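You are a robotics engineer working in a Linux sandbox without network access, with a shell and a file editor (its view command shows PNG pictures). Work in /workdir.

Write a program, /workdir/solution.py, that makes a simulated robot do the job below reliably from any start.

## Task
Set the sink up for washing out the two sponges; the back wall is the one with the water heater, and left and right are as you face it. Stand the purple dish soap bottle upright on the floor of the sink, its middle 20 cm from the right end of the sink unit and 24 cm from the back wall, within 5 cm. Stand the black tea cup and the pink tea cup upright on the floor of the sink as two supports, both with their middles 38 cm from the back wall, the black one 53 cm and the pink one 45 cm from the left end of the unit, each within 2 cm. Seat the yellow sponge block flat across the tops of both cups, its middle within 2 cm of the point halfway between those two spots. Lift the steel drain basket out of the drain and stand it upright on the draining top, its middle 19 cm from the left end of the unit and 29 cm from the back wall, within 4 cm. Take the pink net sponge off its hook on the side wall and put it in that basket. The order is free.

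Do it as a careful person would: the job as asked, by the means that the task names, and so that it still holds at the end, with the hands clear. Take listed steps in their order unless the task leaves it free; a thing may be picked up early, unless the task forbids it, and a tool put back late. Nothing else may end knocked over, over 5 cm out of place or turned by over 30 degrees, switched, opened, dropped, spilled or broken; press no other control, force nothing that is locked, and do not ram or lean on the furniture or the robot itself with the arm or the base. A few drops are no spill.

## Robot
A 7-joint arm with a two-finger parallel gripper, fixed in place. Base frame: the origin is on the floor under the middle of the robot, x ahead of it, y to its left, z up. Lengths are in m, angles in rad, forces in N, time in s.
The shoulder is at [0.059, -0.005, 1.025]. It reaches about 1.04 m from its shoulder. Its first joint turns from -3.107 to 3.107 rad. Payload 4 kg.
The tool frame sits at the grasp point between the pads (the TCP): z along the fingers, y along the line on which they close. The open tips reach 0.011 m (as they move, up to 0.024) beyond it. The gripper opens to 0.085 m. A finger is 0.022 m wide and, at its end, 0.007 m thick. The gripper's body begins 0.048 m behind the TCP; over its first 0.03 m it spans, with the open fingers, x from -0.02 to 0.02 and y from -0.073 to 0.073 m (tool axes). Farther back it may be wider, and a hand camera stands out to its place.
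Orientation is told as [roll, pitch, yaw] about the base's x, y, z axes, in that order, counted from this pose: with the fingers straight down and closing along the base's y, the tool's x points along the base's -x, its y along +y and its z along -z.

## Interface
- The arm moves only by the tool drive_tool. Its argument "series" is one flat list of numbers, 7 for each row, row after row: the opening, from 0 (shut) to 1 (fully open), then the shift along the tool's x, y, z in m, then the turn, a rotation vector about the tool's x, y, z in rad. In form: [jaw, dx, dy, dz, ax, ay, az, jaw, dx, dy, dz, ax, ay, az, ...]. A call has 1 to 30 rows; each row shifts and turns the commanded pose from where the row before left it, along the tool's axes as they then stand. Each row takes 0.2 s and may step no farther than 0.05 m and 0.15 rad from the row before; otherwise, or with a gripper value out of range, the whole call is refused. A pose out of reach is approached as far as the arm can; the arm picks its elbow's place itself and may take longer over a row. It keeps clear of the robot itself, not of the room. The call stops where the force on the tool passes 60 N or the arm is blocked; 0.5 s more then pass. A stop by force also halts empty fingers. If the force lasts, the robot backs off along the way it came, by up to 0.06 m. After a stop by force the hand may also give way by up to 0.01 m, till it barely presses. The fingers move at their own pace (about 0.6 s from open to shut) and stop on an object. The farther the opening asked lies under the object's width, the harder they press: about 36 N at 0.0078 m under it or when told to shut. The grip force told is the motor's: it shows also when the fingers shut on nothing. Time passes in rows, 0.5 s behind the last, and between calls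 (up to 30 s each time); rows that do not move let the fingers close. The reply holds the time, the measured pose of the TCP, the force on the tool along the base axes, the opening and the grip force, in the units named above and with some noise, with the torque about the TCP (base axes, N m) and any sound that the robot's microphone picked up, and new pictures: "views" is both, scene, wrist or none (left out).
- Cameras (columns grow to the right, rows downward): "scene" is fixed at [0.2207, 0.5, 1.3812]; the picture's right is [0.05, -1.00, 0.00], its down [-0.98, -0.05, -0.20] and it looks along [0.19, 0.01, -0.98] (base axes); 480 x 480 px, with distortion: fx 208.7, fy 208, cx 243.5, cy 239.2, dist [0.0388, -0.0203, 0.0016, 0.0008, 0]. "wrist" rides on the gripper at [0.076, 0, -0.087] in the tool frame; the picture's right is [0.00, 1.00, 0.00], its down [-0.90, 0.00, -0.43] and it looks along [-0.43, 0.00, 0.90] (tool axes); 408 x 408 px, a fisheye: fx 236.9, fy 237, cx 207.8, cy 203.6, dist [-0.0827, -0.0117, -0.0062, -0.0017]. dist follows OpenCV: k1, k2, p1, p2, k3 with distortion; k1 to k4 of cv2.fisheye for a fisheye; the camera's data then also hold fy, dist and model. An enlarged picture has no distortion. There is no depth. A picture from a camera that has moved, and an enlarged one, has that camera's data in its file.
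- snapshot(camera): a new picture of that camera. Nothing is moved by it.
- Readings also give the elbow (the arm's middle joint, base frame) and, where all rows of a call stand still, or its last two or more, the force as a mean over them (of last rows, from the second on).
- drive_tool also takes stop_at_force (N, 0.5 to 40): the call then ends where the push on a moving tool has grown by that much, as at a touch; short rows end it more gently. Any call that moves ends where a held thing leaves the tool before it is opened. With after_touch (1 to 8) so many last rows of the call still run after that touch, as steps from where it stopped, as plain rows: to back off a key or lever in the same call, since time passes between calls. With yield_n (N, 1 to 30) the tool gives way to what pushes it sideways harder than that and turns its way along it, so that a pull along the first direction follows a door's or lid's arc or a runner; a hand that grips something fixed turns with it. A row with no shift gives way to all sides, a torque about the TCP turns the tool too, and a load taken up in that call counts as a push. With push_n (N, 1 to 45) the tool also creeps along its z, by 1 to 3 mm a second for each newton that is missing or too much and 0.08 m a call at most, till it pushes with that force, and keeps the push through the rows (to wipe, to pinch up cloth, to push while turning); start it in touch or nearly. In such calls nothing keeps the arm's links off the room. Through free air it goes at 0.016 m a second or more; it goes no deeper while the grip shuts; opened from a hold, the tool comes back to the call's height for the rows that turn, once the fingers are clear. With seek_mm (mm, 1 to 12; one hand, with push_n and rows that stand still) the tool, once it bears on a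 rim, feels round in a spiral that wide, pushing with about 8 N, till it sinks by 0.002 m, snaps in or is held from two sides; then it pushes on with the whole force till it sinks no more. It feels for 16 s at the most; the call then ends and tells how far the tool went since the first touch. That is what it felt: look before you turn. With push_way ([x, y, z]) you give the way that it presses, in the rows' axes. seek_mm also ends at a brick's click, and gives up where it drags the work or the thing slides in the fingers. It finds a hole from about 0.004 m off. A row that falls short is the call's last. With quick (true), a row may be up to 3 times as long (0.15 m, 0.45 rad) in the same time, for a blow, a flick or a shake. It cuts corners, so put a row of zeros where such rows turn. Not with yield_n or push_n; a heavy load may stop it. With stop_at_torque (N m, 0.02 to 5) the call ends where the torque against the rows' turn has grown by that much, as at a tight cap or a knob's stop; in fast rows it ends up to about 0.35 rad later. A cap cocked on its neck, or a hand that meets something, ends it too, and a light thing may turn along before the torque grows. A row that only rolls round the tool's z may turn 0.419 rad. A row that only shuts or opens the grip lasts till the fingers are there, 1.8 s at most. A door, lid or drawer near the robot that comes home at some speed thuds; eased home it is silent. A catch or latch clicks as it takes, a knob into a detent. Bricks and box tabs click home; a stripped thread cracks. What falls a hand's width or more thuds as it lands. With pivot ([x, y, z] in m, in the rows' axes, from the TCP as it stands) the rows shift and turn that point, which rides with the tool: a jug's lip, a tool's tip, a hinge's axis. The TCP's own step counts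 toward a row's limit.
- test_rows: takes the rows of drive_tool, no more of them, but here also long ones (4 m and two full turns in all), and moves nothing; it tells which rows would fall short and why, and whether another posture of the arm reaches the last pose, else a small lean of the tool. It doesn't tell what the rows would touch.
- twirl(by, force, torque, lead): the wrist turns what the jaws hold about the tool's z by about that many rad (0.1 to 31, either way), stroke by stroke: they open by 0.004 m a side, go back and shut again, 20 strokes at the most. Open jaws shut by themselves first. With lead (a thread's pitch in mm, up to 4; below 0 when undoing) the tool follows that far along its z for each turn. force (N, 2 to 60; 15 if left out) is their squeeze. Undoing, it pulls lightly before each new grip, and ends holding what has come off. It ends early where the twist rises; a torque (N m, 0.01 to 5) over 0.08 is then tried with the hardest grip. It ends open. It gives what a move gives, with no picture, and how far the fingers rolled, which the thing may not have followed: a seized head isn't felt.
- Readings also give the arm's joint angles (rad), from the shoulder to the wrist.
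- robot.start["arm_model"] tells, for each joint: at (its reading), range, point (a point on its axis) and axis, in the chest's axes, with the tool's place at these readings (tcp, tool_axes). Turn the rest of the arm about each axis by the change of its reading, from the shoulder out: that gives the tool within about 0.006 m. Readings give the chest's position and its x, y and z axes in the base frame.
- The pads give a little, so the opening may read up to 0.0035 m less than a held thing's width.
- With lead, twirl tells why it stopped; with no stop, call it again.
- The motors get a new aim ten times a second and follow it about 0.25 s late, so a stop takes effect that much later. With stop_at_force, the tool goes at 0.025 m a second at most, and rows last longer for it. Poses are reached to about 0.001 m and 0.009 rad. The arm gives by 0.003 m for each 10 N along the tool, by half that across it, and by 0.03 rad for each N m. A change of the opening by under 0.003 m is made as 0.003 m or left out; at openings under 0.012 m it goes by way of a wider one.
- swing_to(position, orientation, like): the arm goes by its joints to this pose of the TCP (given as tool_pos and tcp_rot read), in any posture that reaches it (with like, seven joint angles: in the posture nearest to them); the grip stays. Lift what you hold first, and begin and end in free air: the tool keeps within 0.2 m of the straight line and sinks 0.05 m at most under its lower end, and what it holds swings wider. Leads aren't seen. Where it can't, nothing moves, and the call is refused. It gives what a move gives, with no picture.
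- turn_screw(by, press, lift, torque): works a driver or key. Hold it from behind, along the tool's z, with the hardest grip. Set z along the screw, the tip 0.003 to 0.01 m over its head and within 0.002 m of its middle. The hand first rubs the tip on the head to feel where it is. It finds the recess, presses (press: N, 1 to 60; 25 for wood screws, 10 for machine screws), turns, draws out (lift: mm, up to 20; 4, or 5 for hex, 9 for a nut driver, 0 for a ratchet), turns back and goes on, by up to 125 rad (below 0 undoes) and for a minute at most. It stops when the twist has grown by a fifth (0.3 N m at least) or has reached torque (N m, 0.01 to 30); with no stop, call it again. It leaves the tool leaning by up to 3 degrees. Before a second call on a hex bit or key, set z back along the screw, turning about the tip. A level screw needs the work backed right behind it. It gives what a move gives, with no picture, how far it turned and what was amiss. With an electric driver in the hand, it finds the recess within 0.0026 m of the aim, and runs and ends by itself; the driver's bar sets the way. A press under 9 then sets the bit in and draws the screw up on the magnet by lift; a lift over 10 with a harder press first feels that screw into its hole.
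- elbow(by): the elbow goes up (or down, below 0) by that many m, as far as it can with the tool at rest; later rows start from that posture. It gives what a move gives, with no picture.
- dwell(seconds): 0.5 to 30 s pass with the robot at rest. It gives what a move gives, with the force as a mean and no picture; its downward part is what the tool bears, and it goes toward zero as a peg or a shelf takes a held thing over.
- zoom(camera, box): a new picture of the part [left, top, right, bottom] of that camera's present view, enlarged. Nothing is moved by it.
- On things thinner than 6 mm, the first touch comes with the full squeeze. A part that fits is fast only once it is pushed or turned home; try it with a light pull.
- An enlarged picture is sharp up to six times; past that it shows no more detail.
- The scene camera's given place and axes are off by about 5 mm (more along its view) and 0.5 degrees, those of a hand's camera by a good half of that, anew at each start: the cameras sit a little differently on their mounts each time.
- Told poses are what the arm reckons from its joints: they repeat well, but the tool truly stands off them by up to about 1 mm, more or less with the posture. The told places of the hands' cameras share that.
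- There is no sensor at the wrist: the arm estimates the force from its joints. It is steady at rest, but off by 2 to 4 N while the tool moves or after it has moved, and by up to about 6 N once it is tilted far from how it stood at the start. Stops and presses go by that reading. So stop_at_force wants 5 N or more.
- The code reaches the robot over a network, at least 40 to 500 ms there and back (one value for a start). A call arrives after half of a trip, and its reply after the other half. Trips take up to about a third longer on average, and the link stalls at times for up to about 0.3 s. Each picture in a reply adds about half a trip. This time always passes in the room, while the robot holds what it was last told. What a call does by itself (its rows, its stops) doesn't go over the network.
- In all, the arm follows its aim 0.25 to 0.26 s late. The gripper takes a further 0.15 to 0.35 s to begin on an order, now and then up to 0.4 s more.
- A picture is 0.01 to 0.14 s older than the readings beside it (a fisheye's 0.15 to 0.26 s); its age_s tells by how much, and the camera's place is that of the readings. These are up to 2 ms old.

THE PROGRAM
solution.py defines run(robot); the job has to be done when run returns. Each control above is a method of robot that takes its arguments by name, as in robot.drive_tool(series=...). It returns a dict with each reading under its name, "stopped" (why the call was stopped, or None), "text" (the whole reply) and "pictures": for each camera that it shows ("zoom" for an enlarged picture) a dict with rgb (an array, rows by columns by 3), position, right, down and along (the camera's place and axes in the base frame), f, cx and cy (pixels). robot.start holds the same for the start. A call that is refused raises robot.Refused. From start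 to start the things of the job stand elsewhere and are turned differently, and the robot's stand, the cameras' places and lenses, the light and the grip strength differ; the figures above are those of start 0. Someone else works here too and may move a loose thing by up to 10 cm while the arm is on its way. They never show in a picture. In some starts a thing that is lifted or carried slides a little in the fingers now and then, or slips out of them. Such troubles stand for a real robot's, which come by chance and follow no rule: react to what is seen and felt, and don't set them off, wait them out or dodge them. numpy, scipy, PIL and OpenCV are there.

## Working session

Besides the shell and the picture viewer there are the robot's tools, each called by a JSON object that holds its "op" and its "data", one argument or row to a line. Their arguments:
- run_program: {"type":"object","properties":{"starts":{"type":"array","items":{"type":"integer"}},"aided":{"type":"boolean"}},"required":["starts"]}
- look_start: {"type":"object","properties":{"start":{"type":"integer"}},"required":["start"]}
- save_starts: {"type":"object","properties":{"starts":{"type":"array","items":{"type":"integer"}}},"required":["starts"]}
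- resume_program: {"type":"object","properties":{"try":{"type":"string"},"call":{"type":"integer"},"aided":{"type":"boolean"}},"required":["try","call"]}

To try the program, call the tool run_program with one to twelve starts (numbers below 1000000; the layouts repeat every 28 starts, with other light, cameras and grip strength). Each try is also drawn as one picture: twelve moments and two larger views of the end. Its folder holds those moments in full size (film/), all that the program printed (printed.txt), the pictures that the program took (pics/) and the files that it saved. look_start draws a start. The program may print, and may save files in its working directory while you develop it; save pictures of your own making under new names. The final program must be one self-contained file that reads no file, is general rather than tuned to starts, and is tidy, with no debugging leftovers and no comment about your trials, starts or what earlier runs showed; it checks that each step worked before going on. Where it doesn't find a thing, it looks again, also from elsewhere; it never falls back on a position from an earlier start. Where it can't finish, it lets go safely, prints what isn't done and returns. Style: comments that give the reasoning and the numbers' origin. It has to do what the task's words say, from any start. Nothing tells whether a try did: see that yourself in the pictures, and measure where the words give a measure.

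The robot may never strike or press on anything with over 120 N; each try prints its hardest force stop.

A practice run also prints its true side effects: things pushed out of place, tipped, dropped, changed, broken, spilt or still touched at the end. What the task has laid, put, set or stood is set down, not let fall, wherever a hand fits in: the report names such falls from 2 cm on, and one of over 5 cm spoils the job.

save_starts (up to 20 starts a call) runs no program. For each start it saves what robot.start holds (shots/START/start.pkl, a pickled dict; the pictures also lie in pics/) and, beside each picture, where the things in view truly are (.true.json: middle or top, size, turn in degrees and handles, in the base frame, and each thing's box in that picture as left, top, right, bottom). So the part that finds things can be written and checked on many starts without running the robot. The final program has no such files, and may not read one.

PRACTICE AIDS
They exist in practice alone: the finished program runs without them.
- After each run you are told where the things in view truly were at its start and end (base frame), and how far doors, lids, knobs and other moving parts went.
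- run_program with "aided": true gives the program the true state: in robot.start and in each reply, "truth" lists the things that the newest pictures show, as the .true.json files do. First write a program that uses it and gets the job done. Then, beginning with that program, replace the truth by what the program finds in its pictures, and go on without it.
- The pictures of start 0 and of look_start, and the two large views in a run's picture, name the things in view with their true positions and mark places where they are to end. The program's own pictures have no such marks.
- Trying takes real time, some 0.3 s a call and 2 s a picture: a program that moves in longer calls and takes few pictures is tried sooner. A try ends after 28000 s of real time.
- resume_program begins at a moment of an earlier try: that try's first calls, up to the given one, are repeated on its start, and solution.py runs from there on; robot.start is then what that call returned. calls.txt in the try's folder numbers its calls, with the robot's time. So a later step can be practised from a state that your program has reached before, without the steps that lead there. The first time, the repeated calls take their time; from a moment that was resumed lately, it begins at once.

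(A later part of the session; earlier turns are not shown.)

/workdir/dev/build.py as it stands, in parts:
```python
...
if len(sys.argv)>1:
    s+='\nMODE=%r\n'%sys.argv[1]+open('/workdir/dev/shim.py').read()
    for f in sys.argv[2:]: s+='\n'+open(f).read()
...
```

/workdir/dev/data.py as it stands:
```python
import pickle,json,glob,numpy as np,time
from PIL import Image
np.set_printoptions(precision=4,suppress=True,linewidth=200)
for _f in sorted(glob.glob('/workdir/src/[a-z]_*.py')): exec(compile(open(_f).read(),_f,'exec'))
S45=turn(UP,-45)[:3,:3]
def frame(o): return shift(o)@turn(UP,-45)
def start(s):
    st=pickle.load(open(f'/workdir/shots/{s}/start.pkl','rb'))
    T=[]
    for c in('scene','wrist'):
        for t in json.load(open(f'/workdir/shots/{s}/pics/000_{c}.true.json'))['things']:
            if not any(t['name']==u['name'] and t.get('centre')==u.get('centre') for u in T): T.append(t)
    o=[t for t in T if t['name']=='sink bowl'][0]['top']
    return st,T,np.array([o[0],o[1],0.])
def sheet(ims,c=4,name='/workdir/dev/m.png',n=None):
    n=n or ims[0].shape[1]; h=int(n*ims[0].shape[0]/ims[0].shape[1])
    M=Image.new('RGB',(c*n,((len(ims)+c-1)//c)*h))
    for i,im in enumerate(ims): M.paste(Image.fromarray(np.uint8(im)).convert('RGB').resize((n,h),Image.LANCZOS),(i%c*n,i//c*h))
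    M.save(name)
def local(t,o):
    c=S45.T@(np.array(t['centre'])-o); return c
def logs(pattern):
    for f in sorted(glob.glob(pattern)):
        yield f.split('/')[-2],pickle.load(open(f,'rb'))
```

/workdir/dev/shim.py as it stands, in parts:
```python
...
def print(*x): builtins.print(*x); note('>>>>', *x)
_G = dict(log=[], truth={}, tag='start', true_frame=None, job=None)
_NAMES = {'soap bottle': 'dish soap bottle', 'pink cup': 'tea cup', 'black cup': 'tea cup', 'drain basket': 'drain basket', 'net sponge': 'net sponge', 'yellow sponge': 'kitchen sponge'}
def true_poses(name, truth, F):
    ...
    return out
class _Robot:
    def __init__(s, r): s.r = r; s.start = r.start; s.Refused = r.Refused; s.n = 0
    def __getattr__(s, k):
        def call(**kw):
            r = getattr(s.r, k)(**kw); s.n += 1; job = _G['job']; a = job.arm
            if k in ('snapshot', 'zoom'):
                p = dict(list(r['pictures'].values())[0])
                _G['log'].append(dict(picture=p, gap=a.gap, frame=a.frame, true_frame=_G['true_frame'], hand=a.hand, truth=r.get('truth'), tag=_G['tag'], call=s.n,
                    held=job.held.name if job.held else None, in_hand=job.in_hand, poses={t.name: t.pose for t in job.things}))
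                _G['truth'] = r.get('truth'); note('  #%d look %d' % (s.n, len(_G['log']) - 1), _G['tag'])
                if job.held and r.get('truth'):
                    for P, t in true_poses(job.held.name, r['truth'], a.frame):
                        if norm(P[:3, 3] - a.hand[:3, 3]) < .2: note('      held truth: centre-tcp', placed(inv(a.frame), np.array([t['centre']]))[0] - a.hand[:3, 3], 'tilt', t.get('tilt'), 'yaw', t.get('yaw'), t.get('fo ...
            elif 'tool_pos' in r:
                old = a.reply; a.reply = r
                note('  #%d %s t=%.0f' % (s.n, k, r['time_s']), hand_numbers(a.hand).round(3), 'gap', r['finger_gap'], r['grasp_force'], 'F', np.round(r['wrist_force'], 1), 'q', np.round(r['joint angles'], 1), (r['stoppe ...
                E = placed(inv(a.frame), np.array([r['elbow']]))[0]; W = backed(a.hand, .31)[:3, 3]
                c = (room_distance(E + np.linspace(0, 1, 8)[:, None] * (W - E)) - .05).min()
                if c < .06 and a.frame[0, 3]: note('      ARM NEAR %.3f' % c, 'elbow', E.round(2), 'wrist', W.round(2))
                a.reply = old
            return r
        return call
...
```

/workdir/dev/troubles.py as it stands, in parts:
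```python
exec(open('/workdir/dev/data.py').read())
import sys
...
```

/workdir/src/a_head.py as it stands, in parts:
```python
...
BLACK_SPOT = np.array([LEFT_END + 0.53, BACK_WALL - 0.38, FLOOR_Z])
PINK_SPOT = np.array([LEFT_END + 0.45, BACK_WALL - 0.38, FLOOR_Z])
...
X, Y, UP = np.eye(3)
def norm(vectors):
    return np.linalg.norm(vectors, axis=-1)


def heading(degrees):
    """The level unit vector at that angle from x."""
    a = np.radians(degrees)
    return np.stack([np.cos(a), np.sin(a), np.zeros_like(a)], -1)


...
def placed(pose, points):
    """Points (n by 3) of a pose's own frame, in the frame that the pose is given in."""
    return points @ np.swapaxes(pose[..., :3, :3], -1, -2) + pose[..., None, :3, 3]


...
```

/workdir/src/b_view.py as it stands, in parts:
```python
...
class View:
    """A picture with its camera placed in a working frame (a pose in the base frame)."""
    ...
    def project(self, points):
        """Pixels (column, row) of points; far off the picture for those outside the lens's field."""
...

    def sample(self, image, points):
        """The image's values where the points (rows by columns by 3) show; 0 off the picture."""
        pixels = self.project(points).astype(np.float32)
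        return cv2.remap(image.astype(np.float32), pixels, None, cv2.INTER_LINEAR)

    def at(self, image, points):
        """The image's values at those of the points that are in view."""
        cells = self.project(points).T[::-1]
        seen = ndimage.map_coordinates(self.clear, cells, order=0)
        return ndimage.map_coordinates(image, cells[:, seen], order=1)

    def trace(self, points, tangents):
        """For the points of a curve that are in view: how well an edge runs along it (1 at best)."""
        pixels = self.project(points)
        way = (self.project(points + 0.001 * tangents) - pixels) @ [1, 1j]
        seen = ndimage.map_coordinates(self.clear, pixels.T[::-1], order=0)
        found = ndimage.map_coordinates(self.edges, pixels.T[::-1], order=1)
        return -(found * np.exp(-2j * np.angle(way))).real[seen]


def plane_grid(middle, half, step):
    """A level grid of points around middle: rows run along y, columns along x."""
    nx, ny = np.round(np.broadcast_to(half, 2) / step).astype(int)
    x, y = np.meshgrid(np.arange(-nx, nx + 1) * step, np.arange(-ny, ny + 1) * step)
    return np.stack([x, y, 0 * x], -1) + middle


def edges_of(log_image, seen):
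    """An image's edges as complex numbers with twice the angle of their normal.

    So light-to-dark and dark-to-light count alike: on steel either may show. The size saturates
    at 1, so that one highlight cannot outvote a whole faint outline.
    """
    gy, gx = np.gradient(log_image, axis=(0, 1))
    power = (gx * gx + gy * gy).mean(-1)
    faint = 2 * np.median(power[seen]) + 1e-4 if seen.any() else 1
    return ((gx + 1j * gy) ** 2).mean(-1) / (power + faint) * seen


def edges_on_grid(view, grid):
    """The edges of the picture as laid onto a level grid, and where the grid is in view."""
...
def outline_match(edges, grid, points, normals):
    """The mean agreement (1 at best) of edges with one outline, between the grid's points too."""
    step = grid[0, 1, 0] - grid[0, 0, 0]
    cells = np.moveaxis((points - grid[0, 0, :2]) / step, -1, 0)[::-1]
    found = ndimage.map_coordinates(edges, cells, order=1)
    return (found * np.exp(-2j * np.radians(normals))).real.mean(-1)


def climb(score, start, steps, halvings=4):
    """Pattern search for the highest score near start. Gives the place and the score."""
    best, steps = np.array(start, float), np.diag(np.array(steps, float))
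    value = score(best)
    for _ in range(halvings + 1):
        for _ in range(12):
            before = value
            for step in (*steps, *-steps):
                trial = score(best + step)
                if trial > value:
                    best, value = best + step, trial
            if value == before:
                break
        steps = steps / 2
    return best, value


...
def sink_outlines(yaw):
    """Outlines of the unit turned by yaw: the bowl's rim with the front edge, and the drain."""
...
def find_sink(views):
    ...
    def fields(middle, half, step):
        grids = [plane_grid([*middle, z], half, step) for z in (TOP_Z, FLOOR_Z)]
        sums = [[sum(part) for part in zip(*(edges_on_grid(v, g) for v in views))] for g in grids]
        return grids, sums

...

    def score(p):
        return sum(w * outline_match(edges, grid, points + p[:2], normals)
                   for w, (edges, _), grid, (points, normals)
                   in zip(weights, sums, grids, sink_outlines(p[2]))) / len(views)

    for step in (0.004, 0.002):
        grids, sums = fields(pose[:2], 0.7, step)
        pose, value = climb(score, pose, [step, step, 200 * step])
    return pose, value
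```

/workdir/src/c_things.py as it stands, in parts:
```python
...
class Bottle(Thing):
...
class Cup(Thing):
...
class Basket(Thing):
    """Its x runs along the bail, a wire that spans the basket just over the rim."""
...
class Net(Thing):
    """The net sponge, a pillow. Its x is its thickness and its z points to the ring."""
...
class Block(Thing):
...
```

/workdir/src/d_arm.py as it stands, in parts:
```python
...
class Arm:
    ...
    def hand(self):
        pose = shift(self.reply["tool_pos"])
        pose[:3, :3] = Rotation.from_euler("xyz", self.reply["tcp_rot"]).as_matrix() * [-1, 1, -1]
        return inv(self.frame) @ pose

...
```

{"op": "resume_program", "data": {
  "try": "011_start17",
  "call": 22
}}

```text
start 17: the program ran to its end; ended at 74 s after 3 calls; force stops 0; side effects: dish soap is still touched; picture: runs/012_start17/film.png
truly, at the start (base frame, m): dish soap bottle middle [0.143, 0.641, 0.894], turned 125.0 degrees; sink bowl top [0.52, 0.314, 0.64], turned -45.0 degrees; tea cup middle [0.07, 0.608, 0.839], turned -45.0 degrees; tea cup middle [0.216, 0.511, 0.839], turned -59.0 degrees; kitchen sponge middle [0.551, 0.17, 0.655]; drain basket middle [0.556, 0.347, 0.588], turned -25.0 degrees; draining top top [0.162, 0.615, 0.8], turned -45.0 degrees; net sponge middle [0.697, 0.031, 1.163], turned -40.0 degrees; heater outlet lever middle [0.549, 0.374, 0.94], turned to 0.0 degrees (shut 0.0, open 70.0)
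truly, at the end (base frame, m): dish soap bottle middle [0.678, 0.255, 0.775], turned 150.0 degrees; sink bowl top [0.52, 0.314, 0.64], turned -45.0 degrees; tea cup middle [0.07, 0.608, 0.839], turned -45.0 degrees; tea cup middle [0.216, 0.511, 0.839], turned -59.0 degrees; kitchen sponge middle [0.551, 0.17, 0.655]; drain basket middle [0.556, 0.347, 0.588], turned -25.0 degrees; draining top top [0.162, 0.615, 0.8], turned -45.0 degrees; net sponge middle [0.697, 0.031, 1.163], turned -40.0 degrees; cold tap spout middle [0.711, 0.38, 0.922], turned to 0.0 degrees (shut 0.0, open 100.0); cold tap handle middle [0.728, 0.467, 1.042], turned to 0.0 degrees (shut 0.0, open 150.0); heater outlet hose middle [0.518, 0.488, 0.988], turned to 0.0 degrees (shut 0.0, open 40.0); heater water valve middle [0.69, 0.505, 1.049], turned to 180.0 degrees (shut 0.0, open 180.0)
truly, parts that move: heater outlet lever turns from 0 (shut) to 70 (open) degrees: 0 at the start, 0 to 0 on the way, 0 at the end; heater outlet hose turns from 0 (shut) to 40 (open) degrees: 0 at the start, 0 to 0 on the way, 0 at the end; heater ignition button slides from 0 (shut) to 5 (open) mm: -0 at the start, -0 to -0 on the way, -0 at the end; heater temperature dial turns from 0 (shut) to 200 (open) degrees: 100 at the start, 100 to 100 on the way, 100 at the end; heater capacity slider slides from 0 (shut) to 32 (open) mm: 32 at the start, 32 to 32 on the way, 32 at the end; heater battery drawer slides from 0 (shut) to 85 (open) mm: 0 at the start, 0 to 0 on the way, 0 at the end; spare gas cock turns from 0 (shut) to 90 (open) degrees: 0 at the start, 0 to 0 on the way, 0 at the end; heater gas cock turns from 0 (shut) to 90 (open) degrees: 90 at the start, 90 to 90 on the way, 90 at the end
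```

```bash
cd /workdir; ls runs | tail -2; grep -v '^chest\|^ft_\|^wrist_f\|^finger\|^grasp' runs/012_start17/out.txt
```

```text
011_start19
012_start17
  #1 elbow t=71 [  0.156   0.061   0.806 104.865  39.764   0.43 ] gap 0.058 37.7 F [ 1.5  0.1 -1.5] q [ 0.1  0.9 -0.1  1.6 -1.1  0.5  1.9] 
time_s: 71.4
tool_pos: [0.6735, 0.247, 0.8064]
tcp_rot: [-0.009, 0.694, -2.1]
joint angles: [0.059, 0.895, -0.138, 1.583, -1.129, 0.483, 1.904]
elbow: [0.388, 0.0142, 1.2889]
out of reach, approached as far as the arm can: row 1
[[ 0.1187 -0.3053  1.2889]]
  #2 elbow t=73 [  0.156   0.061   0.806 104.865  39.764   0.43 ] gap 0.058 38.2 F [ 1.5  0.  -1.6] q [ 0.1  0.9 -0.1  1.6 -1.1  0.5  1.9] 
time_s: 72.6
tool_pos: [0.6736, 0.2468, 0.8062]
tcp_rot: [-0.009, 0.694, -2.1]
joint angles: [0.058, 0.895, -0.14, 1.583, -1.129, 0.482, 1.904]
elbow: [0.3882, 0.0141, 1.288]
out of reach, approached as far as the arm can: row 1
[[ 0.1189 -0.3053  1.288 ]]
  #3 elbow t=74 [  0.156   0.061   0.806 104.865  39.764   0.43 ] gap 0.058 37.1 F [ 1.4 -0.2 -1.6] q [ 0.1  0.9 -0.1  1.6 -1.1  0.5  1.9] 
time_s: 73.8
tool_pos: [0.6736, 0.2468, 0.8063]
tcp_rot: [-0.009, 0.694, -2.1]
joint angles: [0.058, 0.895, -0.14, 1.583, -1.129, 0.482, 1.904]
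elbow: [0.3882, 0.0141, 1.288]
out of reach, approached as far as the arm can: row 1
[[ 0.1189 -0.3053  1.288 ]]
cpu 0.022960628999999955
```

```bash
cd /workdir; python - <<'E'
s=open('src/b_view.py').read()
a=s.index('    def sample(self, image, points):'); b=s.index('def plane_grid')
s=s[:a]+'''    def sample(self, image, points):
        """The image's values where the points show; 0 off the picture."""
        return looked_up(image, self.project(points))

    def trace(self, points, tangents):
        """How well an edge runs along a curve at its points (1 at best), and which are in view."""
        pixels = self.project(points)
        way = (self.project(points + 0.001 * tangents) - pixels) @ [1, 1j]
        seen = looked_up(self.clear, pixels)
        found = looked_up(self.edges.real, pixels) + 1j * looked_up(self.edges.imag, pixels)
        return -(found * np.exp(-2j * np.angle(way))).real * seen, seen

    def outline(self, points, offsets):
        """The outlines of convex bodies (..., n, 3) as seen from here, widened by each of the
        offsets: points in space (..., offset, 48, 3), and the outline's direction at them."""
        middle = points.mean(-2, keepdims=True)
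        sight = middle - self.position
        distance = norm(sight)[..., None]
        across = np.cross(sight, self.axes[0])
        axes = np.concatenate([across, np.cross(sight, across), sight], -2)
        axes /= norm(axes)[..., None]
        local = (points - self.position) @ np.swapaxes(axes, -1, -2)
        flat = local[..., :2] * distance / np.maximum(local[..., 2:], 0.01)
        # In each direction the outline is where the first of the body's tangents is met.
        normals, rays = (heading(np.arange(n) * 360 / n)[:, :2] for n in (96, 48))
        slant = np.maximum(rays @ normals.T, 1e-3)
        lengths = (flat @ normals.T).max(-2)[..., None, :] / slant
        outward = normals[lengths.argmin(-1)]
        rim = (lengths.min(-1)[..., None] * rays)[..., None, :, :]
        rim = rim + np.reshape(offsets, (-1, 1, 1)) * outward[..., None, :, :]
        return (middle[..., None, :, :] + rim @ axes[..., None, :2, :],
                (outward[..., ::-1] * [-1, 1]) @ axes[..., :2, :])

    def without(self, things):
        """This view with what those things cover left out."""
        clear = self.clear.astype(np.uint8)
        for thing in things:
            if (thing.middle - self.position) @ self.axes[2] > 0.03:
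                outline = self.outline(placed(thing.pose, thing.points), [0.003])[0][0]
                cv2.fillPoly(clear, [np.int32(self.project(outline))], 0)
        view = copy.copy(self)
        view.clear = clear.astype(bool)
        return view


def looked_up(image, pixels):
    rows = pixels.reshape(-1, *pixels.shape[-2:]).astype(np.float32)
    values = [cv2.remap(np.float32(image), rows[i:i + 30000], None, cv2.INTER_LINEAR)
              for i in range(0, len(rows), 30000)]      # OpenCV takes no more rows at once
    return np.concatenate(values).reshape(*pixels.shape[:-1], *image.shape[2:])


'''+s[b:]
a=s.index('def climb('); b=s.index('# ----',a)
s=s[:a]+'''def climb(score, steps, halvings=4):
    """Pattern search from 0 for the numbers with the highest score, which takes rows of them."""
    count = len(steps)
    pairs = [np.eye(count)[i] + s * np.eye(count)[j] for i in range(count) for j in range(i) for s in (-1, 1)]
    moves = np.array([*np.eye(count), *pairs]) * steps
    moves, best = np.vstack([np.zeros(count), moves, -moves]), np.zeros(count)
    for _ in range(halvings + 1):
        for _ in range(12):
            values = score(best + moves)
            best = best + moves[values.argmax()]
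            if values.argmax() == 0:
                break
        moves = moves / 2
    return best, values.max()


'''+s[b:]
s=s.replace('''    def score(p):
        return sum(w * outline_match(edges, grid, points + p[:2], normals)
                   for w, (edges, _), grid, (points, normals)
                   in zip(weights, sums, grids, sink_outlines(p[2]))) / len(views)

    for step in (0.004, 0.002):
        grids, sums = fields(pose[:2], 0.7, step)
        pose, value = climb(score, pose, [step, step, 200 * step])
    return pose, value''','''    def score(changes):
        return np.array([sum(w * outline_match(edges, grid, points + p[:2], normals)
                             for w, (edges, _), grid, (points, normals)
                             in zip(weights, sums, grids, sink_outlines(p[2]))) / len(views)
                         for p in pose + changes])

    for step in (0.004, 0.002):
        grids, sums = fields(pose[:2], 0.7, step)
        change, value = climb(score, [step, step, 200 * step])
        pose = pose + change
    return pose, value''')
open('src/b_view.py','w').write(s)
E
cat >> dev/data.py <<'E'
_src=open('/workdir/dev/shim.py').read(); exec(_src[_src.index('_NAMES ='):_src.index('class _Robot')])
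def entry_view(e): return View(e['picture'],e['true_frame'],e['gap'])
def make_things():
    cups=[Cup("pink cup",PINK_SPOT),Cup("black cup",BLACK_SPOT)] if 'PinkCup' not in globals() else [PinkCup("pink cup"),BlackCup("black cup")]
    basket=Basket("drain basket")
    return [Bottle("soap bottle"),*cups,basket,Net("net sponge",basket),Block("yellow sponge",cups)]
def truths(L):
    """per entry: name -> (pose, raw) in the true frame; cups told apart by continuity"""
    out=[]; cup={}
    for e in L:
        F=e['true_frame']; d={}
        for n in _NAMES:
            c=true_poses(n,e['truth'],F)
            if 'cup' not in n and c: d[n]=c[0]
        c=true_poses('pink cup',e['truth'],F); hand=inv(F)@e['frame']@e['hand']
        if not cup and len(c)==2:
            c.sort(key=lambda x:x[0][0,3]); cup={'black cup':c[0][0][:3,3],'pink cup':c[1][0][:3,3]}
        if e['held'] and 'cup' in e['held']: cup[e['held']]=hand[:3,3]-.06*UP
        if cup and c:
            opts=[p for p in ((['pink cup','black cup'],['black cup','pink cup']))]
            best=min(opts,key=lambda o:sum(norm(cup[n]-x[0][:3,3])**2 for n,x in zip(o,c)))
            for n,x in zip(best,c): d[n]=x; cup[n]=x[0][:3,3]
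        out.append(d)
    return out
E
cat > dev/t_prof.py <<'E'
exec(open('/workdir/dev/data.py').read())
import matplotlib; matplotlib.use('Agg'); import matplotlib.pyplot as plt
R=np.arange(.018,.042,.0005); fig,ax=plt.subplots(2,4,figsize=(18,8))
for n,L in logs('/workdir/runs/01[01]*/log.pkl'):
    for e,T in zip(L,truths(L)):
        v=None
        for k,name in enumerate(('pink cup','black cup')):
            if name not in T or T[name][1]['tilt']>5: continue
            v=v or entry_view(e); P=T[name][0]; c=P[:3,3]+.078*UP; d=norm(c-v.position)
            A=heading(np.arange(48)*7.5); pts=c+R[:,None,None]*A
            tr,seen=v.trace(pts,np.cross(UP,A)+0*pts)
            if seen.mean()<.7 or np.random.rand()>.35: continue
            col='r' if d<.13 else 'g' if d<.22 else 'b'
            w=seen.sum(1)+1e-6
            ax[k,0].plot(R,tr.sum(1)/w,col,lw=.5)
            for j,f in enumerate((v.light,v.red,v.blue)):
                y=(v.sample(f,pts)*seen).sum(1)/w; ax[k,1+j].plot(R,y-y[12],col,lw=.5)
for a in ax.ravel(): a.grid()
plt.tight_layout(); plt.savefig('/workdir/dev/m.png',dpi=90)
E
python dev/t_prof.py
```

```text
Traceback (most recent call last):
  File "/workdir/dev/t_prof.py", line 2, in <module>
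    import matplotlib; matplotlib.use('Agg'); import matplotlib.pyplot as plt
    ^^^^^^^^^^^^^^^^^
ModuleNotFoundError: No module named 'matplotlib'
```

View /workdir/dev/m.png

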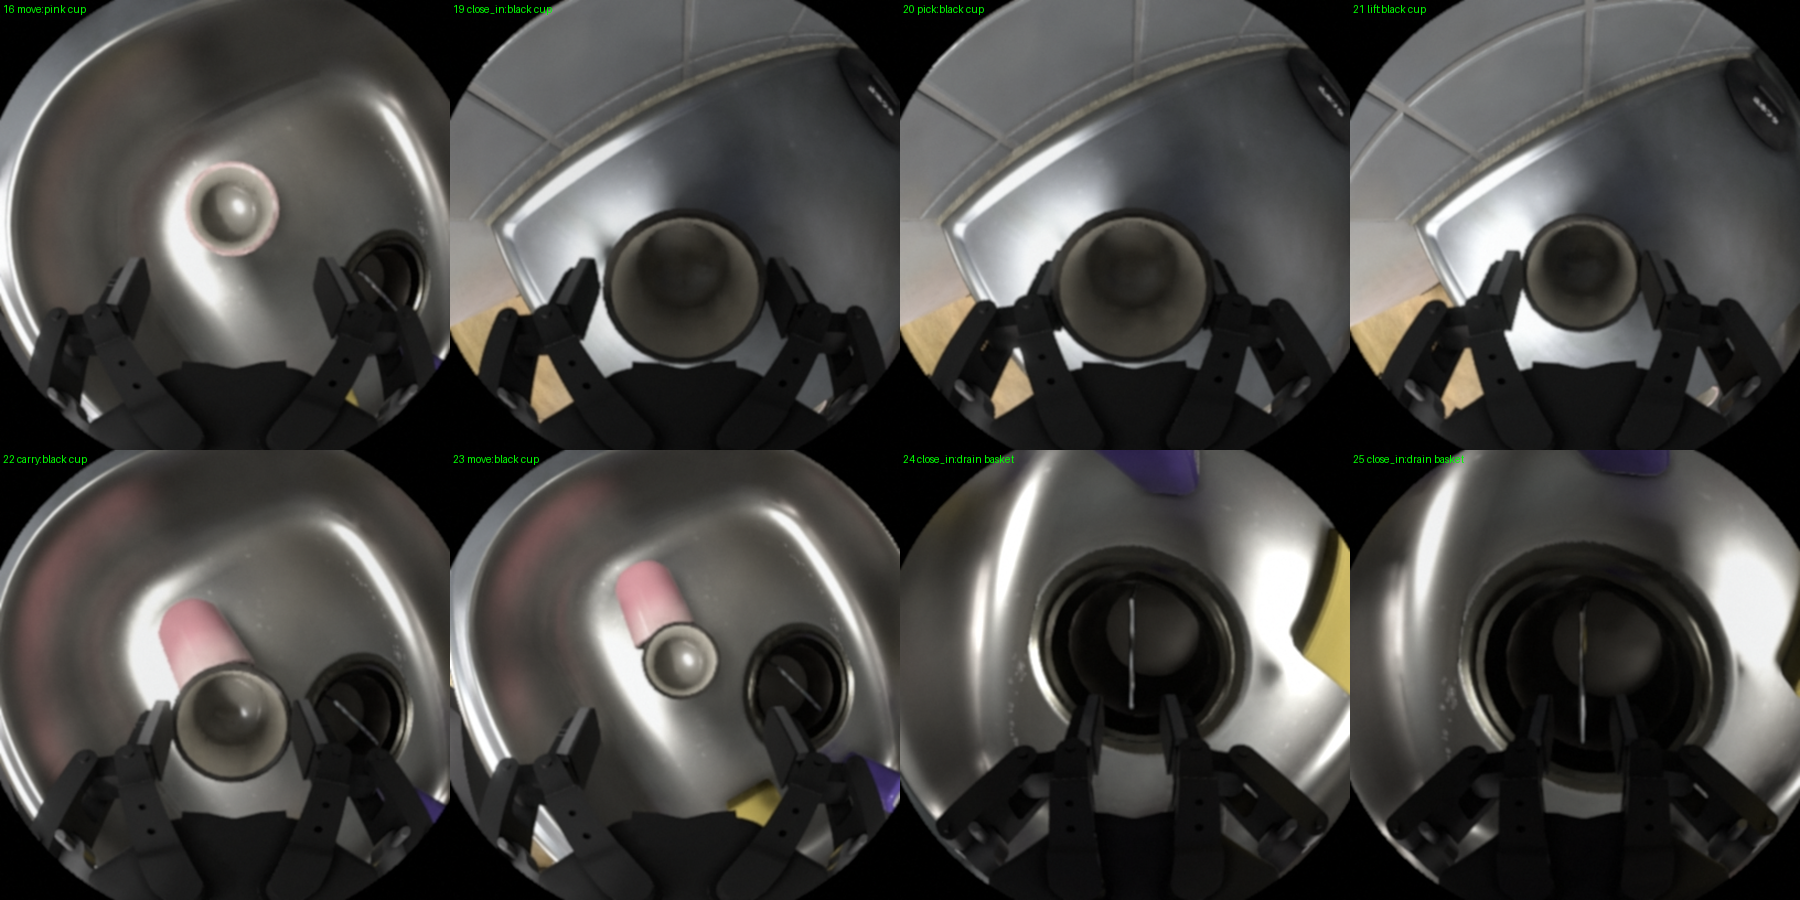

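```bash
cd /workdir && ls -la . src dev && wc -l src/* && cat src/a_head.py src/b_view.py
```

```text
.:
total 80
drwxr-xr-x  8 agent agent  4096 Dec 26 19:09 .
drwxr-xr-x 22 root  root   4096 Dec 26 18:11 ..
drwxr-xr-x  2 agent agent  4096 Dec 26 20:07 dev
drwxr-xr-x  2 agent agent  4096 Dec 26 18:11 pics
drwxr-xr-x 29 agent agent  4096 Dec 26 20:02 runs
drwxr-xr-x 30 agent agent  4096 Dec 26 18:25 shots
-rw-r--r--  1 agent agent 46629 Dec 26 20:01 solution.py
drwxr-xr-x  2 agent agent  4096 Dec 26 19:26 src
drwxr-xr-x  3 agent agent  4096 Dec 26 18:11 start0

dev:
total 21056
drwxr-xr-x 2 agent agent    4096 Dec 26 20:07 .
drwxr-xr-x 8 agent agent    4096 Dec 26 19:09 ..
-rw-r--r-- 1 agent agent     339 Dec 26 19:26 build.py
-rw-r--r-- 1 agent agent    2546 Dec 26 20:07 data.py
-rw-r--r-- 1 agent agent    4840 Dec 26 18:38 lib.py
-rw-r--r-- 1 agent agent 1627812 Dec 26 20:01 m.png
-rw-r--r-- 1 agent agent 4261909 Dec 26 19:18 m1.png
-rw-r--r-- 1 agent agent 4021227 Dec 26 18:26 m_scene_0.png
-rw-r--r-- 1 agent agent 3930941 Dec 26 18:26 m_scene_12.png
-rw-r--r-- 1 agent agent 1312809 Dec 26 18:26 m_scene_24.png
-rw-r--r-- 1 agent agent 2701379 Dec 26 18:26 m_wrist_0.png
-rw-r--r-- 1 agent agent 2704424 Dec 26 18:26 m_wrist_12.png
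-rw-r--r-- 1 agent agent  897048 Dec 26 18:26 m_wrist_24.png
-rw-r--r-- 1 agent agent    2066 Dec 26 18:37 meas.py
-rw-r--r-- 1 agent agent    1094 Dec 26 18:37 meas2.py
-rw-r--r-- 1 agent agent     628 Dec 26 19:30 mont.py
-rw-r--r-- 1 agent agent    4995 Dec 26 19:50 shim.py
-rw-r--r-- 1 agent agent    1177 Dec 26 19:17 t_col.py
-rw-r--r-- 1 agent agent    1605 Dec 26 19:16 t_hand.py
-rw-r--r-- 1 agent agent    1144 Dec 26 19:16 t_ik.py
-rw-r--r-- 1 agent agent    1050 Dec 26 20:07 t_prof.py
-rw-r--r-- 1 agent agent    2025 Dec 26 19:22 t_shape.py
-rw-r--r-- 1 agent agent     423 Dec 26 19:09 t_sink.py
-rw-r--r-- 1 agent agent    1035 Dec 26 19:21 t_swing.py
-rw-r--r-- 1 agent agent    1585 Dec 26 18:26 tab.py
-rw-r--r-- 1 agent agent    1603 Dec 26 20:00 troubles.py
-rw-r--r-- 1 agent agent     250 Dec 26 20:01 x1.py

src:
total 60
drwxr-xr-x 2 agent agent  4096 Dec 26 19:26 .
drwxr-xr-x 8 agent agent  4096 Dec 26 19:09 ..
-rw-r--r-- 1 agent agent  3988 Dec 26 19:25 a_head.py
-rw-r--r-- 1 agent agent 12013 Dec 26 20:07 b_view.py
-rw-r--r-- 1 agent agent  5988 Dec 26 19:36 c_things.py
-rw-r--r-- 1 agent agent 12400 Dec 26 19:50 d_arm.py
-rw-r--r-- 1 agent agent  8892 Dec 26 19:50 e_job.py
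  106 src/a_head.py
  233 src/b_view.py
  154 src/c_things.py
  234 src/d_arm.py
  194 src/e_job.py
  921 total
"""Sets the sink up for washing out the two sponges.

The program first finds the sink unit in its pictures and from then on works in the unit's frame:
the origin is on the room's floor under the middle of the bowl, x runs to the right, y towards
the back wall and z up. Poses are 4 x 4 matrices. Lengths are in m and angles in degrees, except
where the robot wants rad.

Each thing is looked for, looked at again from close by and between the open fingers, gripped,
checked in the hand, carried low, set down by touch and looked at once more. Whatever is then
not as the task asks is taken up again.
"""
import copy

import cv2
import numpy as np
from numpy.linalg import inv
from scipy import ndimage, optimize
from scipy.spatial.transform import Rotation

# ------------------------------------------------------------------------------------------------
# The sink unit and the task. The unit's dimensions were triangulated from hand-camera pictures.
# ------------------------------------------------------------------------------------------------
TOP_Z, FLOOR_Z = 0.80, 0.64                     # draining top and floor of the bowl
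LEFT_END, RIGHT_END, BACK_WALL, FRONT_EDGE = -0.635, 0.354, 0.309, -0.243
BOWL_HALF, BOWL_CORNER = np.array([0.299, 0.203]), 0.108    # the rim, a rounded rectangle
DRAIN, DRAIN_RADIUS, FLANGE_RADIUS = np.array([0.002, 0.048]), 0.066, 0.085
DRAIN_SEAT_Z = 0.549                            # the basket's foot while it hangs in the drain

BOTTLE_SPOT = np.array([RIGHT_END - 0.20, BACK_WALL - 0.24, FLOOR_Z])
BLACK_SPOT = np.array([LEFT_END + 0.53, BACK_WALL - 0.38, FLOOR_Z])
PINK_SPOT = np.array([LEFT_END + 0.45, BACK_WALL - 0.38, FLOOR_Z])
BASKET_SPOT = np.array([LEFT_END + 0.19, BACK_WALL - 0.29, TOP_Z])


class Trouble(Exception):
    """A step did not work. The job goes on from what can then be seen."""


# ------------------------------------------------------------------------------------------------
# Geometry. Most of these work on whole arrays of points, angles or poses.
# ------------------------------------------------------------------------------------------------
X, Y, UP = np.eye(3)


def norm(vectors):
    return np.linalg.norm(vectors, axis=-1)


def heading(degrees):
    """The level unit vector at that angle from x."""
    a = np.radians(degrees)
    return np.stack([np.cos(a), np.sin(a), np.zeros_like(a)], -1)


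def bearing(vector):
    return np.degrees(np.arctan2(vector[..., 1], vector[..., 0]))


def wrapped(degrees):
    return (degrees + 180) % 360 - 180


def shift(vector):
    result = np.tile(np.eye(4), (*np.shape(vector)[:-1], 1, 1))
    result[..., :3, 3] = vector
    return result


def turn(axis, degrees=1.0):
    """The turn about axis by degrees times the axis's length."""
    vectors = np.radians(degrees)[..., None] * axis
    result = shift(0 * vectors)
    result[..., :3, :3] = Rotation.from_rotvec(vectors.reshape(-1, 3)).as_matrix().reshape(
        *vectors.shape, 3)
    return result


def turn_of(pose):
    """A pose's rotation vector, in degrees."""
    return Rotation.from_matrix(pose[..., :3, :3]).as_rotvec(degrees=True)


def placed(pose, points):
    """Points (n by 3) of a pose's own frame, in the frame that the pose is given in."""
    return points @ np.swapaxes(pose[..., :3, :3], -1, -2) + pose[..., None, :3, 3]


def past_corner(a, b):
    """The signed distance from a convex edge, given those from the two faces that meet in it."""
    return np.hypot(np.maximum(a, 0), np.maximum(b, 0)) + np.minimum(np.maximum(a, b), 0)


def outside(points, half, corner):
    """How far the points lie outside a rounded rectangle about the origin, seen from above."""
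    return past_corner(np.abs(points[..., 0]) - half[0] + corner,
                       np.abs(points[..., 1]) - half[1] + corner) - corner


def inside_bowl(points):
    return -outside(points, BOWL_HALF, BOWL_CORNER)


def ground_z(points):
    return np.where(inside_bowl(points) > 0, FLOOR_Z, TOP_Z)



# ------------------------------------------------------------------------------------------------
# Pictures
# ------------------------------------------------------------------------------------------------
class View:
    """A picture with its camera placed in a working frame (a pose in the base frame)."""

    def __init__(self, picture, frame, gap=None):
        """gap is the gripper's opening if the picture is the hand camera's, else None."""
        self.picture, self.gap = picture, gap
        self.position = (picture["position"] - frame[:3, 3]) @ frame[:3, :3]
        self.axes = np.array([picture[k] for k in ("right", "down", "along")]) @ frame[:3, :3]
        self.focal = np.array([picture["f"], picture.get("fy", picture["f"])])
        self.centre = np.array([picture["cx"], picture["cy"]])
        self.fisheye = picture.get("model") == "fisheye"
        self.dist = np.array(picture.get("dist", np.zeros(5)), float)
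        rgb = cv2.GaussianBlur(picture["rgb"].astype(np.float32), (0, 0), 0.7)
        self.clear = self._clear_pixels(rgb.shape[:2])
        # Logarithms make edges and colours independent of brightness; the 10 tames dark grain.
        self.log = np.log(rgb + 10)
        # Steel and tiles are grey and fill most of any picture, so the median is the colour cast.
        chroma = self.log[..., [0, 2]] - self.log[..., [1]]
        self.red, self.blue = np.moveaxis(chroma - np.median(chroma[self.clear], 0), -1, 0)
        self.light = self.log.mean(-1) - np.median(self.log.mean(-1)[self.clear])
        self.edges = edges_of(self.log, self.clear)

    def _clear_pixels(self, shape):
        """The pixels that show the room: inside the lens's circle and not on the gripper."""
        clear = np.ones(shape, np.uint8)
        if self.fisheye:
            rows, cols = np.indices(shape)
            clear[np.hypot(cols - self.centre[0], rows - self.centre[1]) > 222] = 0
            # One half of the gripper's outline in this camera, with a margin for the camera's
            # mounting; the finger moves 1930 px for each metre that it closes.
            x = 1930 * self.gap / 2
            half = [(0, 334), (x - 32, 334), (x - 10, 280), (x - 10, 226), (x + 26, 226),
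                    (x + 56, 274), (205, 274), (205, 408), (0, 408)]
            for side in (-1, 1):
                outline = [(self.centre[0] + side * max(a, 0), b) for a, b in half]
                cv2.fillPoly(clear, [np.int32(outline)], 0)
        return clear.astype(bool)

    def project(self, points):
        """Pixels (column, row) of points; far off the picture for those outside the lens's field."""
        x, y, z = np.moveaxis((points - self.position) @ self.axes.T, -1, 0)
        r = np.hypot(x, y) + 1e-9
        angle, k = np.arctan2(r, z), self.dist
        if self.fisheye:
            t = np.minimum(angle, 1.25)
            scale = t * np.polyval([*k[::-1], 1], t * t) / r
            flat = np.stack([x * scale, y * scale], -1)
        else:
            s = np.tan(np.minimum(angle, 1.05))
            a, b = x * s / r, y * s / r
            scale = np.polyval([k[4], k[1], k[0], 1], s * s)
            flat = np.stack([a * scale + 2 * k[2] * a * b + k[3] * (s * s + 2 * a * a),
                             b * scale + 2 * k[3] * a * b + k[2] * (s * s + 2 * b * b)], -1)
        return flat * self.focal + self.centre

    def sample(self, image, points):
        """The image's values where the points show; 0 off the picture."""
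        return looked_up(image, self.project(points))

    def trace(self, points, tangents):
        """How well an edge runs along a curve at its points (1 at best), and which are in view."""
        pixels = self.project(points)
        way = (self.project(points + 0.001 * tangents) - pixels) @ [1, 1j]
        seen = looked_up(self.clear, pixels)
        found = looked_up(self.edges.real, pixels) + 1j * looked_up(self.edges.imag, pixels)
        return -(found * np.exp(-2j * np.angle(way))).real * seen, seen

    def outline(self, points, offsets):
        """The outlines of convex bodies (..., n, 3) as seen from here, widened by each of the
        offsets: points in space (..., offset, 48, 3), and the outline's direction at them."""
        middle = points.mean(-2, keepdims=True)
        sight = middle - self.position
        distance = norm(sight)[..., None]
        across = np.cross(sight, self.axes[0])
        axes = np.concatenate([across, np.cross(sight, across), sight], -2)
        axes /= norm(axes)[..., None]
        local = (points - self.position) @ np.swapaxes(axes, -1, -2)
        flat = local[..., :2] * distance / np.maximum(local[..., 2:], 0.01)
        # In each direction the outline is where the first of the body's tangents is met.
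        normals, rays = (heading(np.arange(n) * 360 / n)[:, :2] for n in (96, 48))
        slant = np.maximum(rays @ normals.T, 1e-3)
        lengths = (flat @ normals.T).max(-2)[..., None, :] / slant
        outward = normals[lengths.argmin(-1)]
        rim = (lengths.min(-1)[..., None] * rays)[..., None, :, :]
        rim = rim + np.reshape(offsets, (-1, 1, 1)) * outward[..., None, :, :]
        return (middle[..., None, :, :] + rim @ axes[..., None, :2, :],
                (outward[..., ::-1] * [-1, 1]) @ axes[..., :2, :])

    def without(self, things):
        """This view with what those things cover left out."""
        clear = self.clear.astype(np.uint8)
        for thing in things:
            if (thing.middle - self.position) @ self.axes[2] > 0.03:
                outline = self.outline(placed(thing.pose, thing.points), [0.003])[0][0]
                cv2.fillPoly(clear, [np.int32(self.project(outline))], 0)
        view = copy.copy(self)
        view.clear = clear.astype(bool)
        return view


def looked_up(image, pixels):
    rows = pixels.reshape(-1, *pixels.shape[-2:]).astype(np.float32)
    values = [cv2.remap(np.float32(image), rows[i:i + 30000], None, cv2.INTER_LINEAR)
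              for i in range(0, len(rows), 30000)]      # OpenCV takes no more rows at once
    return np.concatenate(values).reshape(*pixels.shape[:-1], *image.shape[2:])


def plane_grid(middle, half, step):
    """A level grid of points around middle: rows run along y, columns along x."""
    nx, ny = np.round(np.broadcast_to(half, 2) / step).astype(int)
    x, y = np.meshgrid(np.arange(-nx, nx + 1) * step, np.arange(-ny, ny + 1) * step)
    return np.stack([x, y, 0 * x], -1) + middle


def edges_of(log_image, seen):
    """An image's edges as complex numbers with twice the angle of their normal.

    So light-to-dark and dark-to-light count alike: on steel either may show. The size saturates
    at 1, so that one highlight cannot outvote a whole faint outline.
    """
    gy, gx = np.gradient(log_image, axis=(0, 1))
    power = (gx * gx + gy * gy).mean(-1)
    faint = 2 * np.median(power[seen]) + 1e-4 if seen.any() else 1
    return ((gx + 1j * gy) ** 2).mean(-1) / (power + faint) * seen


def edges_on_grid(view, grid):
    """The edges of the picture as laid onto a level grid, and where the grid is in view."""
    seen = ndimage.binary_erosion(view.sample(view.clear, grid) > 0.99, iterations=2)
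    return edges_of(cv2.GaussianBlur(view.sample(view.log, grid), (0, 0), 0.9), seen), 1.0 * seen


def circle(radius, middle=(0, 0), count=72):
    """Points on a circle and the angles of its normals there."""
    angles = np.arange(count) * 360 / count
    return heading(angles)[:, :2] * radius + middle, angles


def outline_votes(edges, seen, outline, step):
    """For each grid point: the sum of edges along the outline laid there, and its share in view."""
    points, normals = outline
    reach = int(np.abs(points).max() / step) + 2
    cells = tuple(np.round(points[:, ::-1] / step).astype(int).T + reach)
    result = []
    for image, weights in ((edges.real, np.cos(np.radians(2 * normals))),
                           (edges.imag, np.sin(np.radians(2 * normals))), (seen, 1)):
        kernel = np.zeros((2 * reach + 1,) * 2, np.float32)
        np.add.at(kernel, cells, weights / len(points))
        result.append(cv2.filter2D(np.float32(image), -1, kernel, borderType=cv2.BORDER_CONSTANT))
    return result[0] + result[1], result[2]


def outline_match(edges, grid, points, normals):
    """The mean agreement (1 at best) of edges with one outline, between the grid's points too."""
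    step = grid[0, 1, 0] - grid[0, 0, 0]
    cells = np.moveaxis((points - grid[0, 0, :2]) / step, -1, 0)[::-1]
    found = ndimage.map_coordinates(edges, cells, order=1)
    return (found * np.exp(-2j * np.radians(normals))).real.mean(-1)


def climb(score, steps, halvings=4):
    """Pattern search from 0 for the numbers with the highest score, which takes rows of them."""
    count = len(steps)
    pairs = [np.eye(count)[i] + s * np.eye(count)[j] for i in range(count) for j in range(i) for s in (-1, 1)]
    moves = np.array([*np.eye(count), *pairs]) * steps
    moves, best = np.vstack([np.zeros(count), moves, -moves]), np.zeros(count)
    for _ in range(halvings + 1):
        for _ in range(12):
            values = score(best + moves)
            best = best + moves[values.argmax()]
            if values.argmax() == 0:
                break
        moves = moves / 2
    return best, values.max()


# ------------------------------------------------------------------------------------------------
# Finding the sink unit
# ------------------------------------------------------------------------------------------------
def sink_outlines(yaw):
    """Outlines of the unit turned by yaw: the bowl's rim with the front edge, and the drain."""
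    straight = BOWL_HALF - BOWL_CORNER
    arcs, normals = circle(BOWL_CORNER, count=68)
    points, normals = [arcs + np.sign(arcs) * straight], [normals]
    along, across = (np.arange(-h, h, 0.01) for h in straight)
    for y, xs in ((BOWL_HALF[1], along), (-BOWL_HALF[1], along),
                  (FRONT_EDGE, np.arange(LEFT_END, RIGHT_END, 0.015))):
        points.append(np.column_stack([xs, 0 * xs + y]))
        normals.append(0 * xs + 90)
    for x in (BOWL_HALF[0], -BOWL_HALF[0]):
        points.append(np.column_stack([0 * across + x, across]))
        normals.append(0 * across)
    spin = turn(UP, yaw)[:2, :2]
    return [(p @ spin.T, n + yaw) for p, n in ((np.vstack(points), np.hstack(normals)),
                                               circle(FLANGE_RADIUS, DRAIN))]


def find_sink(views):
    """The unit's (x, y, yaw) in the base frame, and how well the pictures bear it out (0 to 1)."""
    def fields(middle, half, step):
        grids = [plane_grid([*middle, z], half, step) for z in (TOP_Z, FLOOR_Z)]
        sums = [[sum(part) for part in zip(*(edges_on_grid(v, g) for v in views))] for g in grids]
        return grids, sums

    weights = (0.7, 0.3)    # the rim is the longer outline; the drain tells front from back
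    step = 0.008
    grids, sums = fields((0, 0), 1.3, step)     # all that the arm can reach, and the unit around it
    best = (-np.inf, None)
    for yaw in range(0, 360, 2):
        votes = sum(w * outline_votes(*s, outline, step)[0]
                    for w, s, outline in zip(weights, sums, sink_outlines(yaw)))
        # The robot stands before the front edge.
        votes[grids[0] @ heading(yaw + 90) < -FRONT_EDGE] = 0
        cell = np.unravel_index(votes.argmax(), votes.shape)
        best = max(best, (votes[cell], (*grids[0][cell][:2], yaw)), key=lambda b: b[0])
    pose = best[1]

    def score(changes):
        return np.array([sum(w * outline_match(edges, grid, points + p[:2], normals)
                             for w, (edges, _), grid, (points, normals)
                             in zip(weights, sums, grids, sink_outlines(p[2]))) / len(views)
                         for p in pose + changes])

    for step in (0.004, 0.002):
        grids, sums = fields(pose[:2], 0.7, step)
        change, value = climb(score, [step, step, 200 * step])
        pose = pose + change
    return pose, value
```

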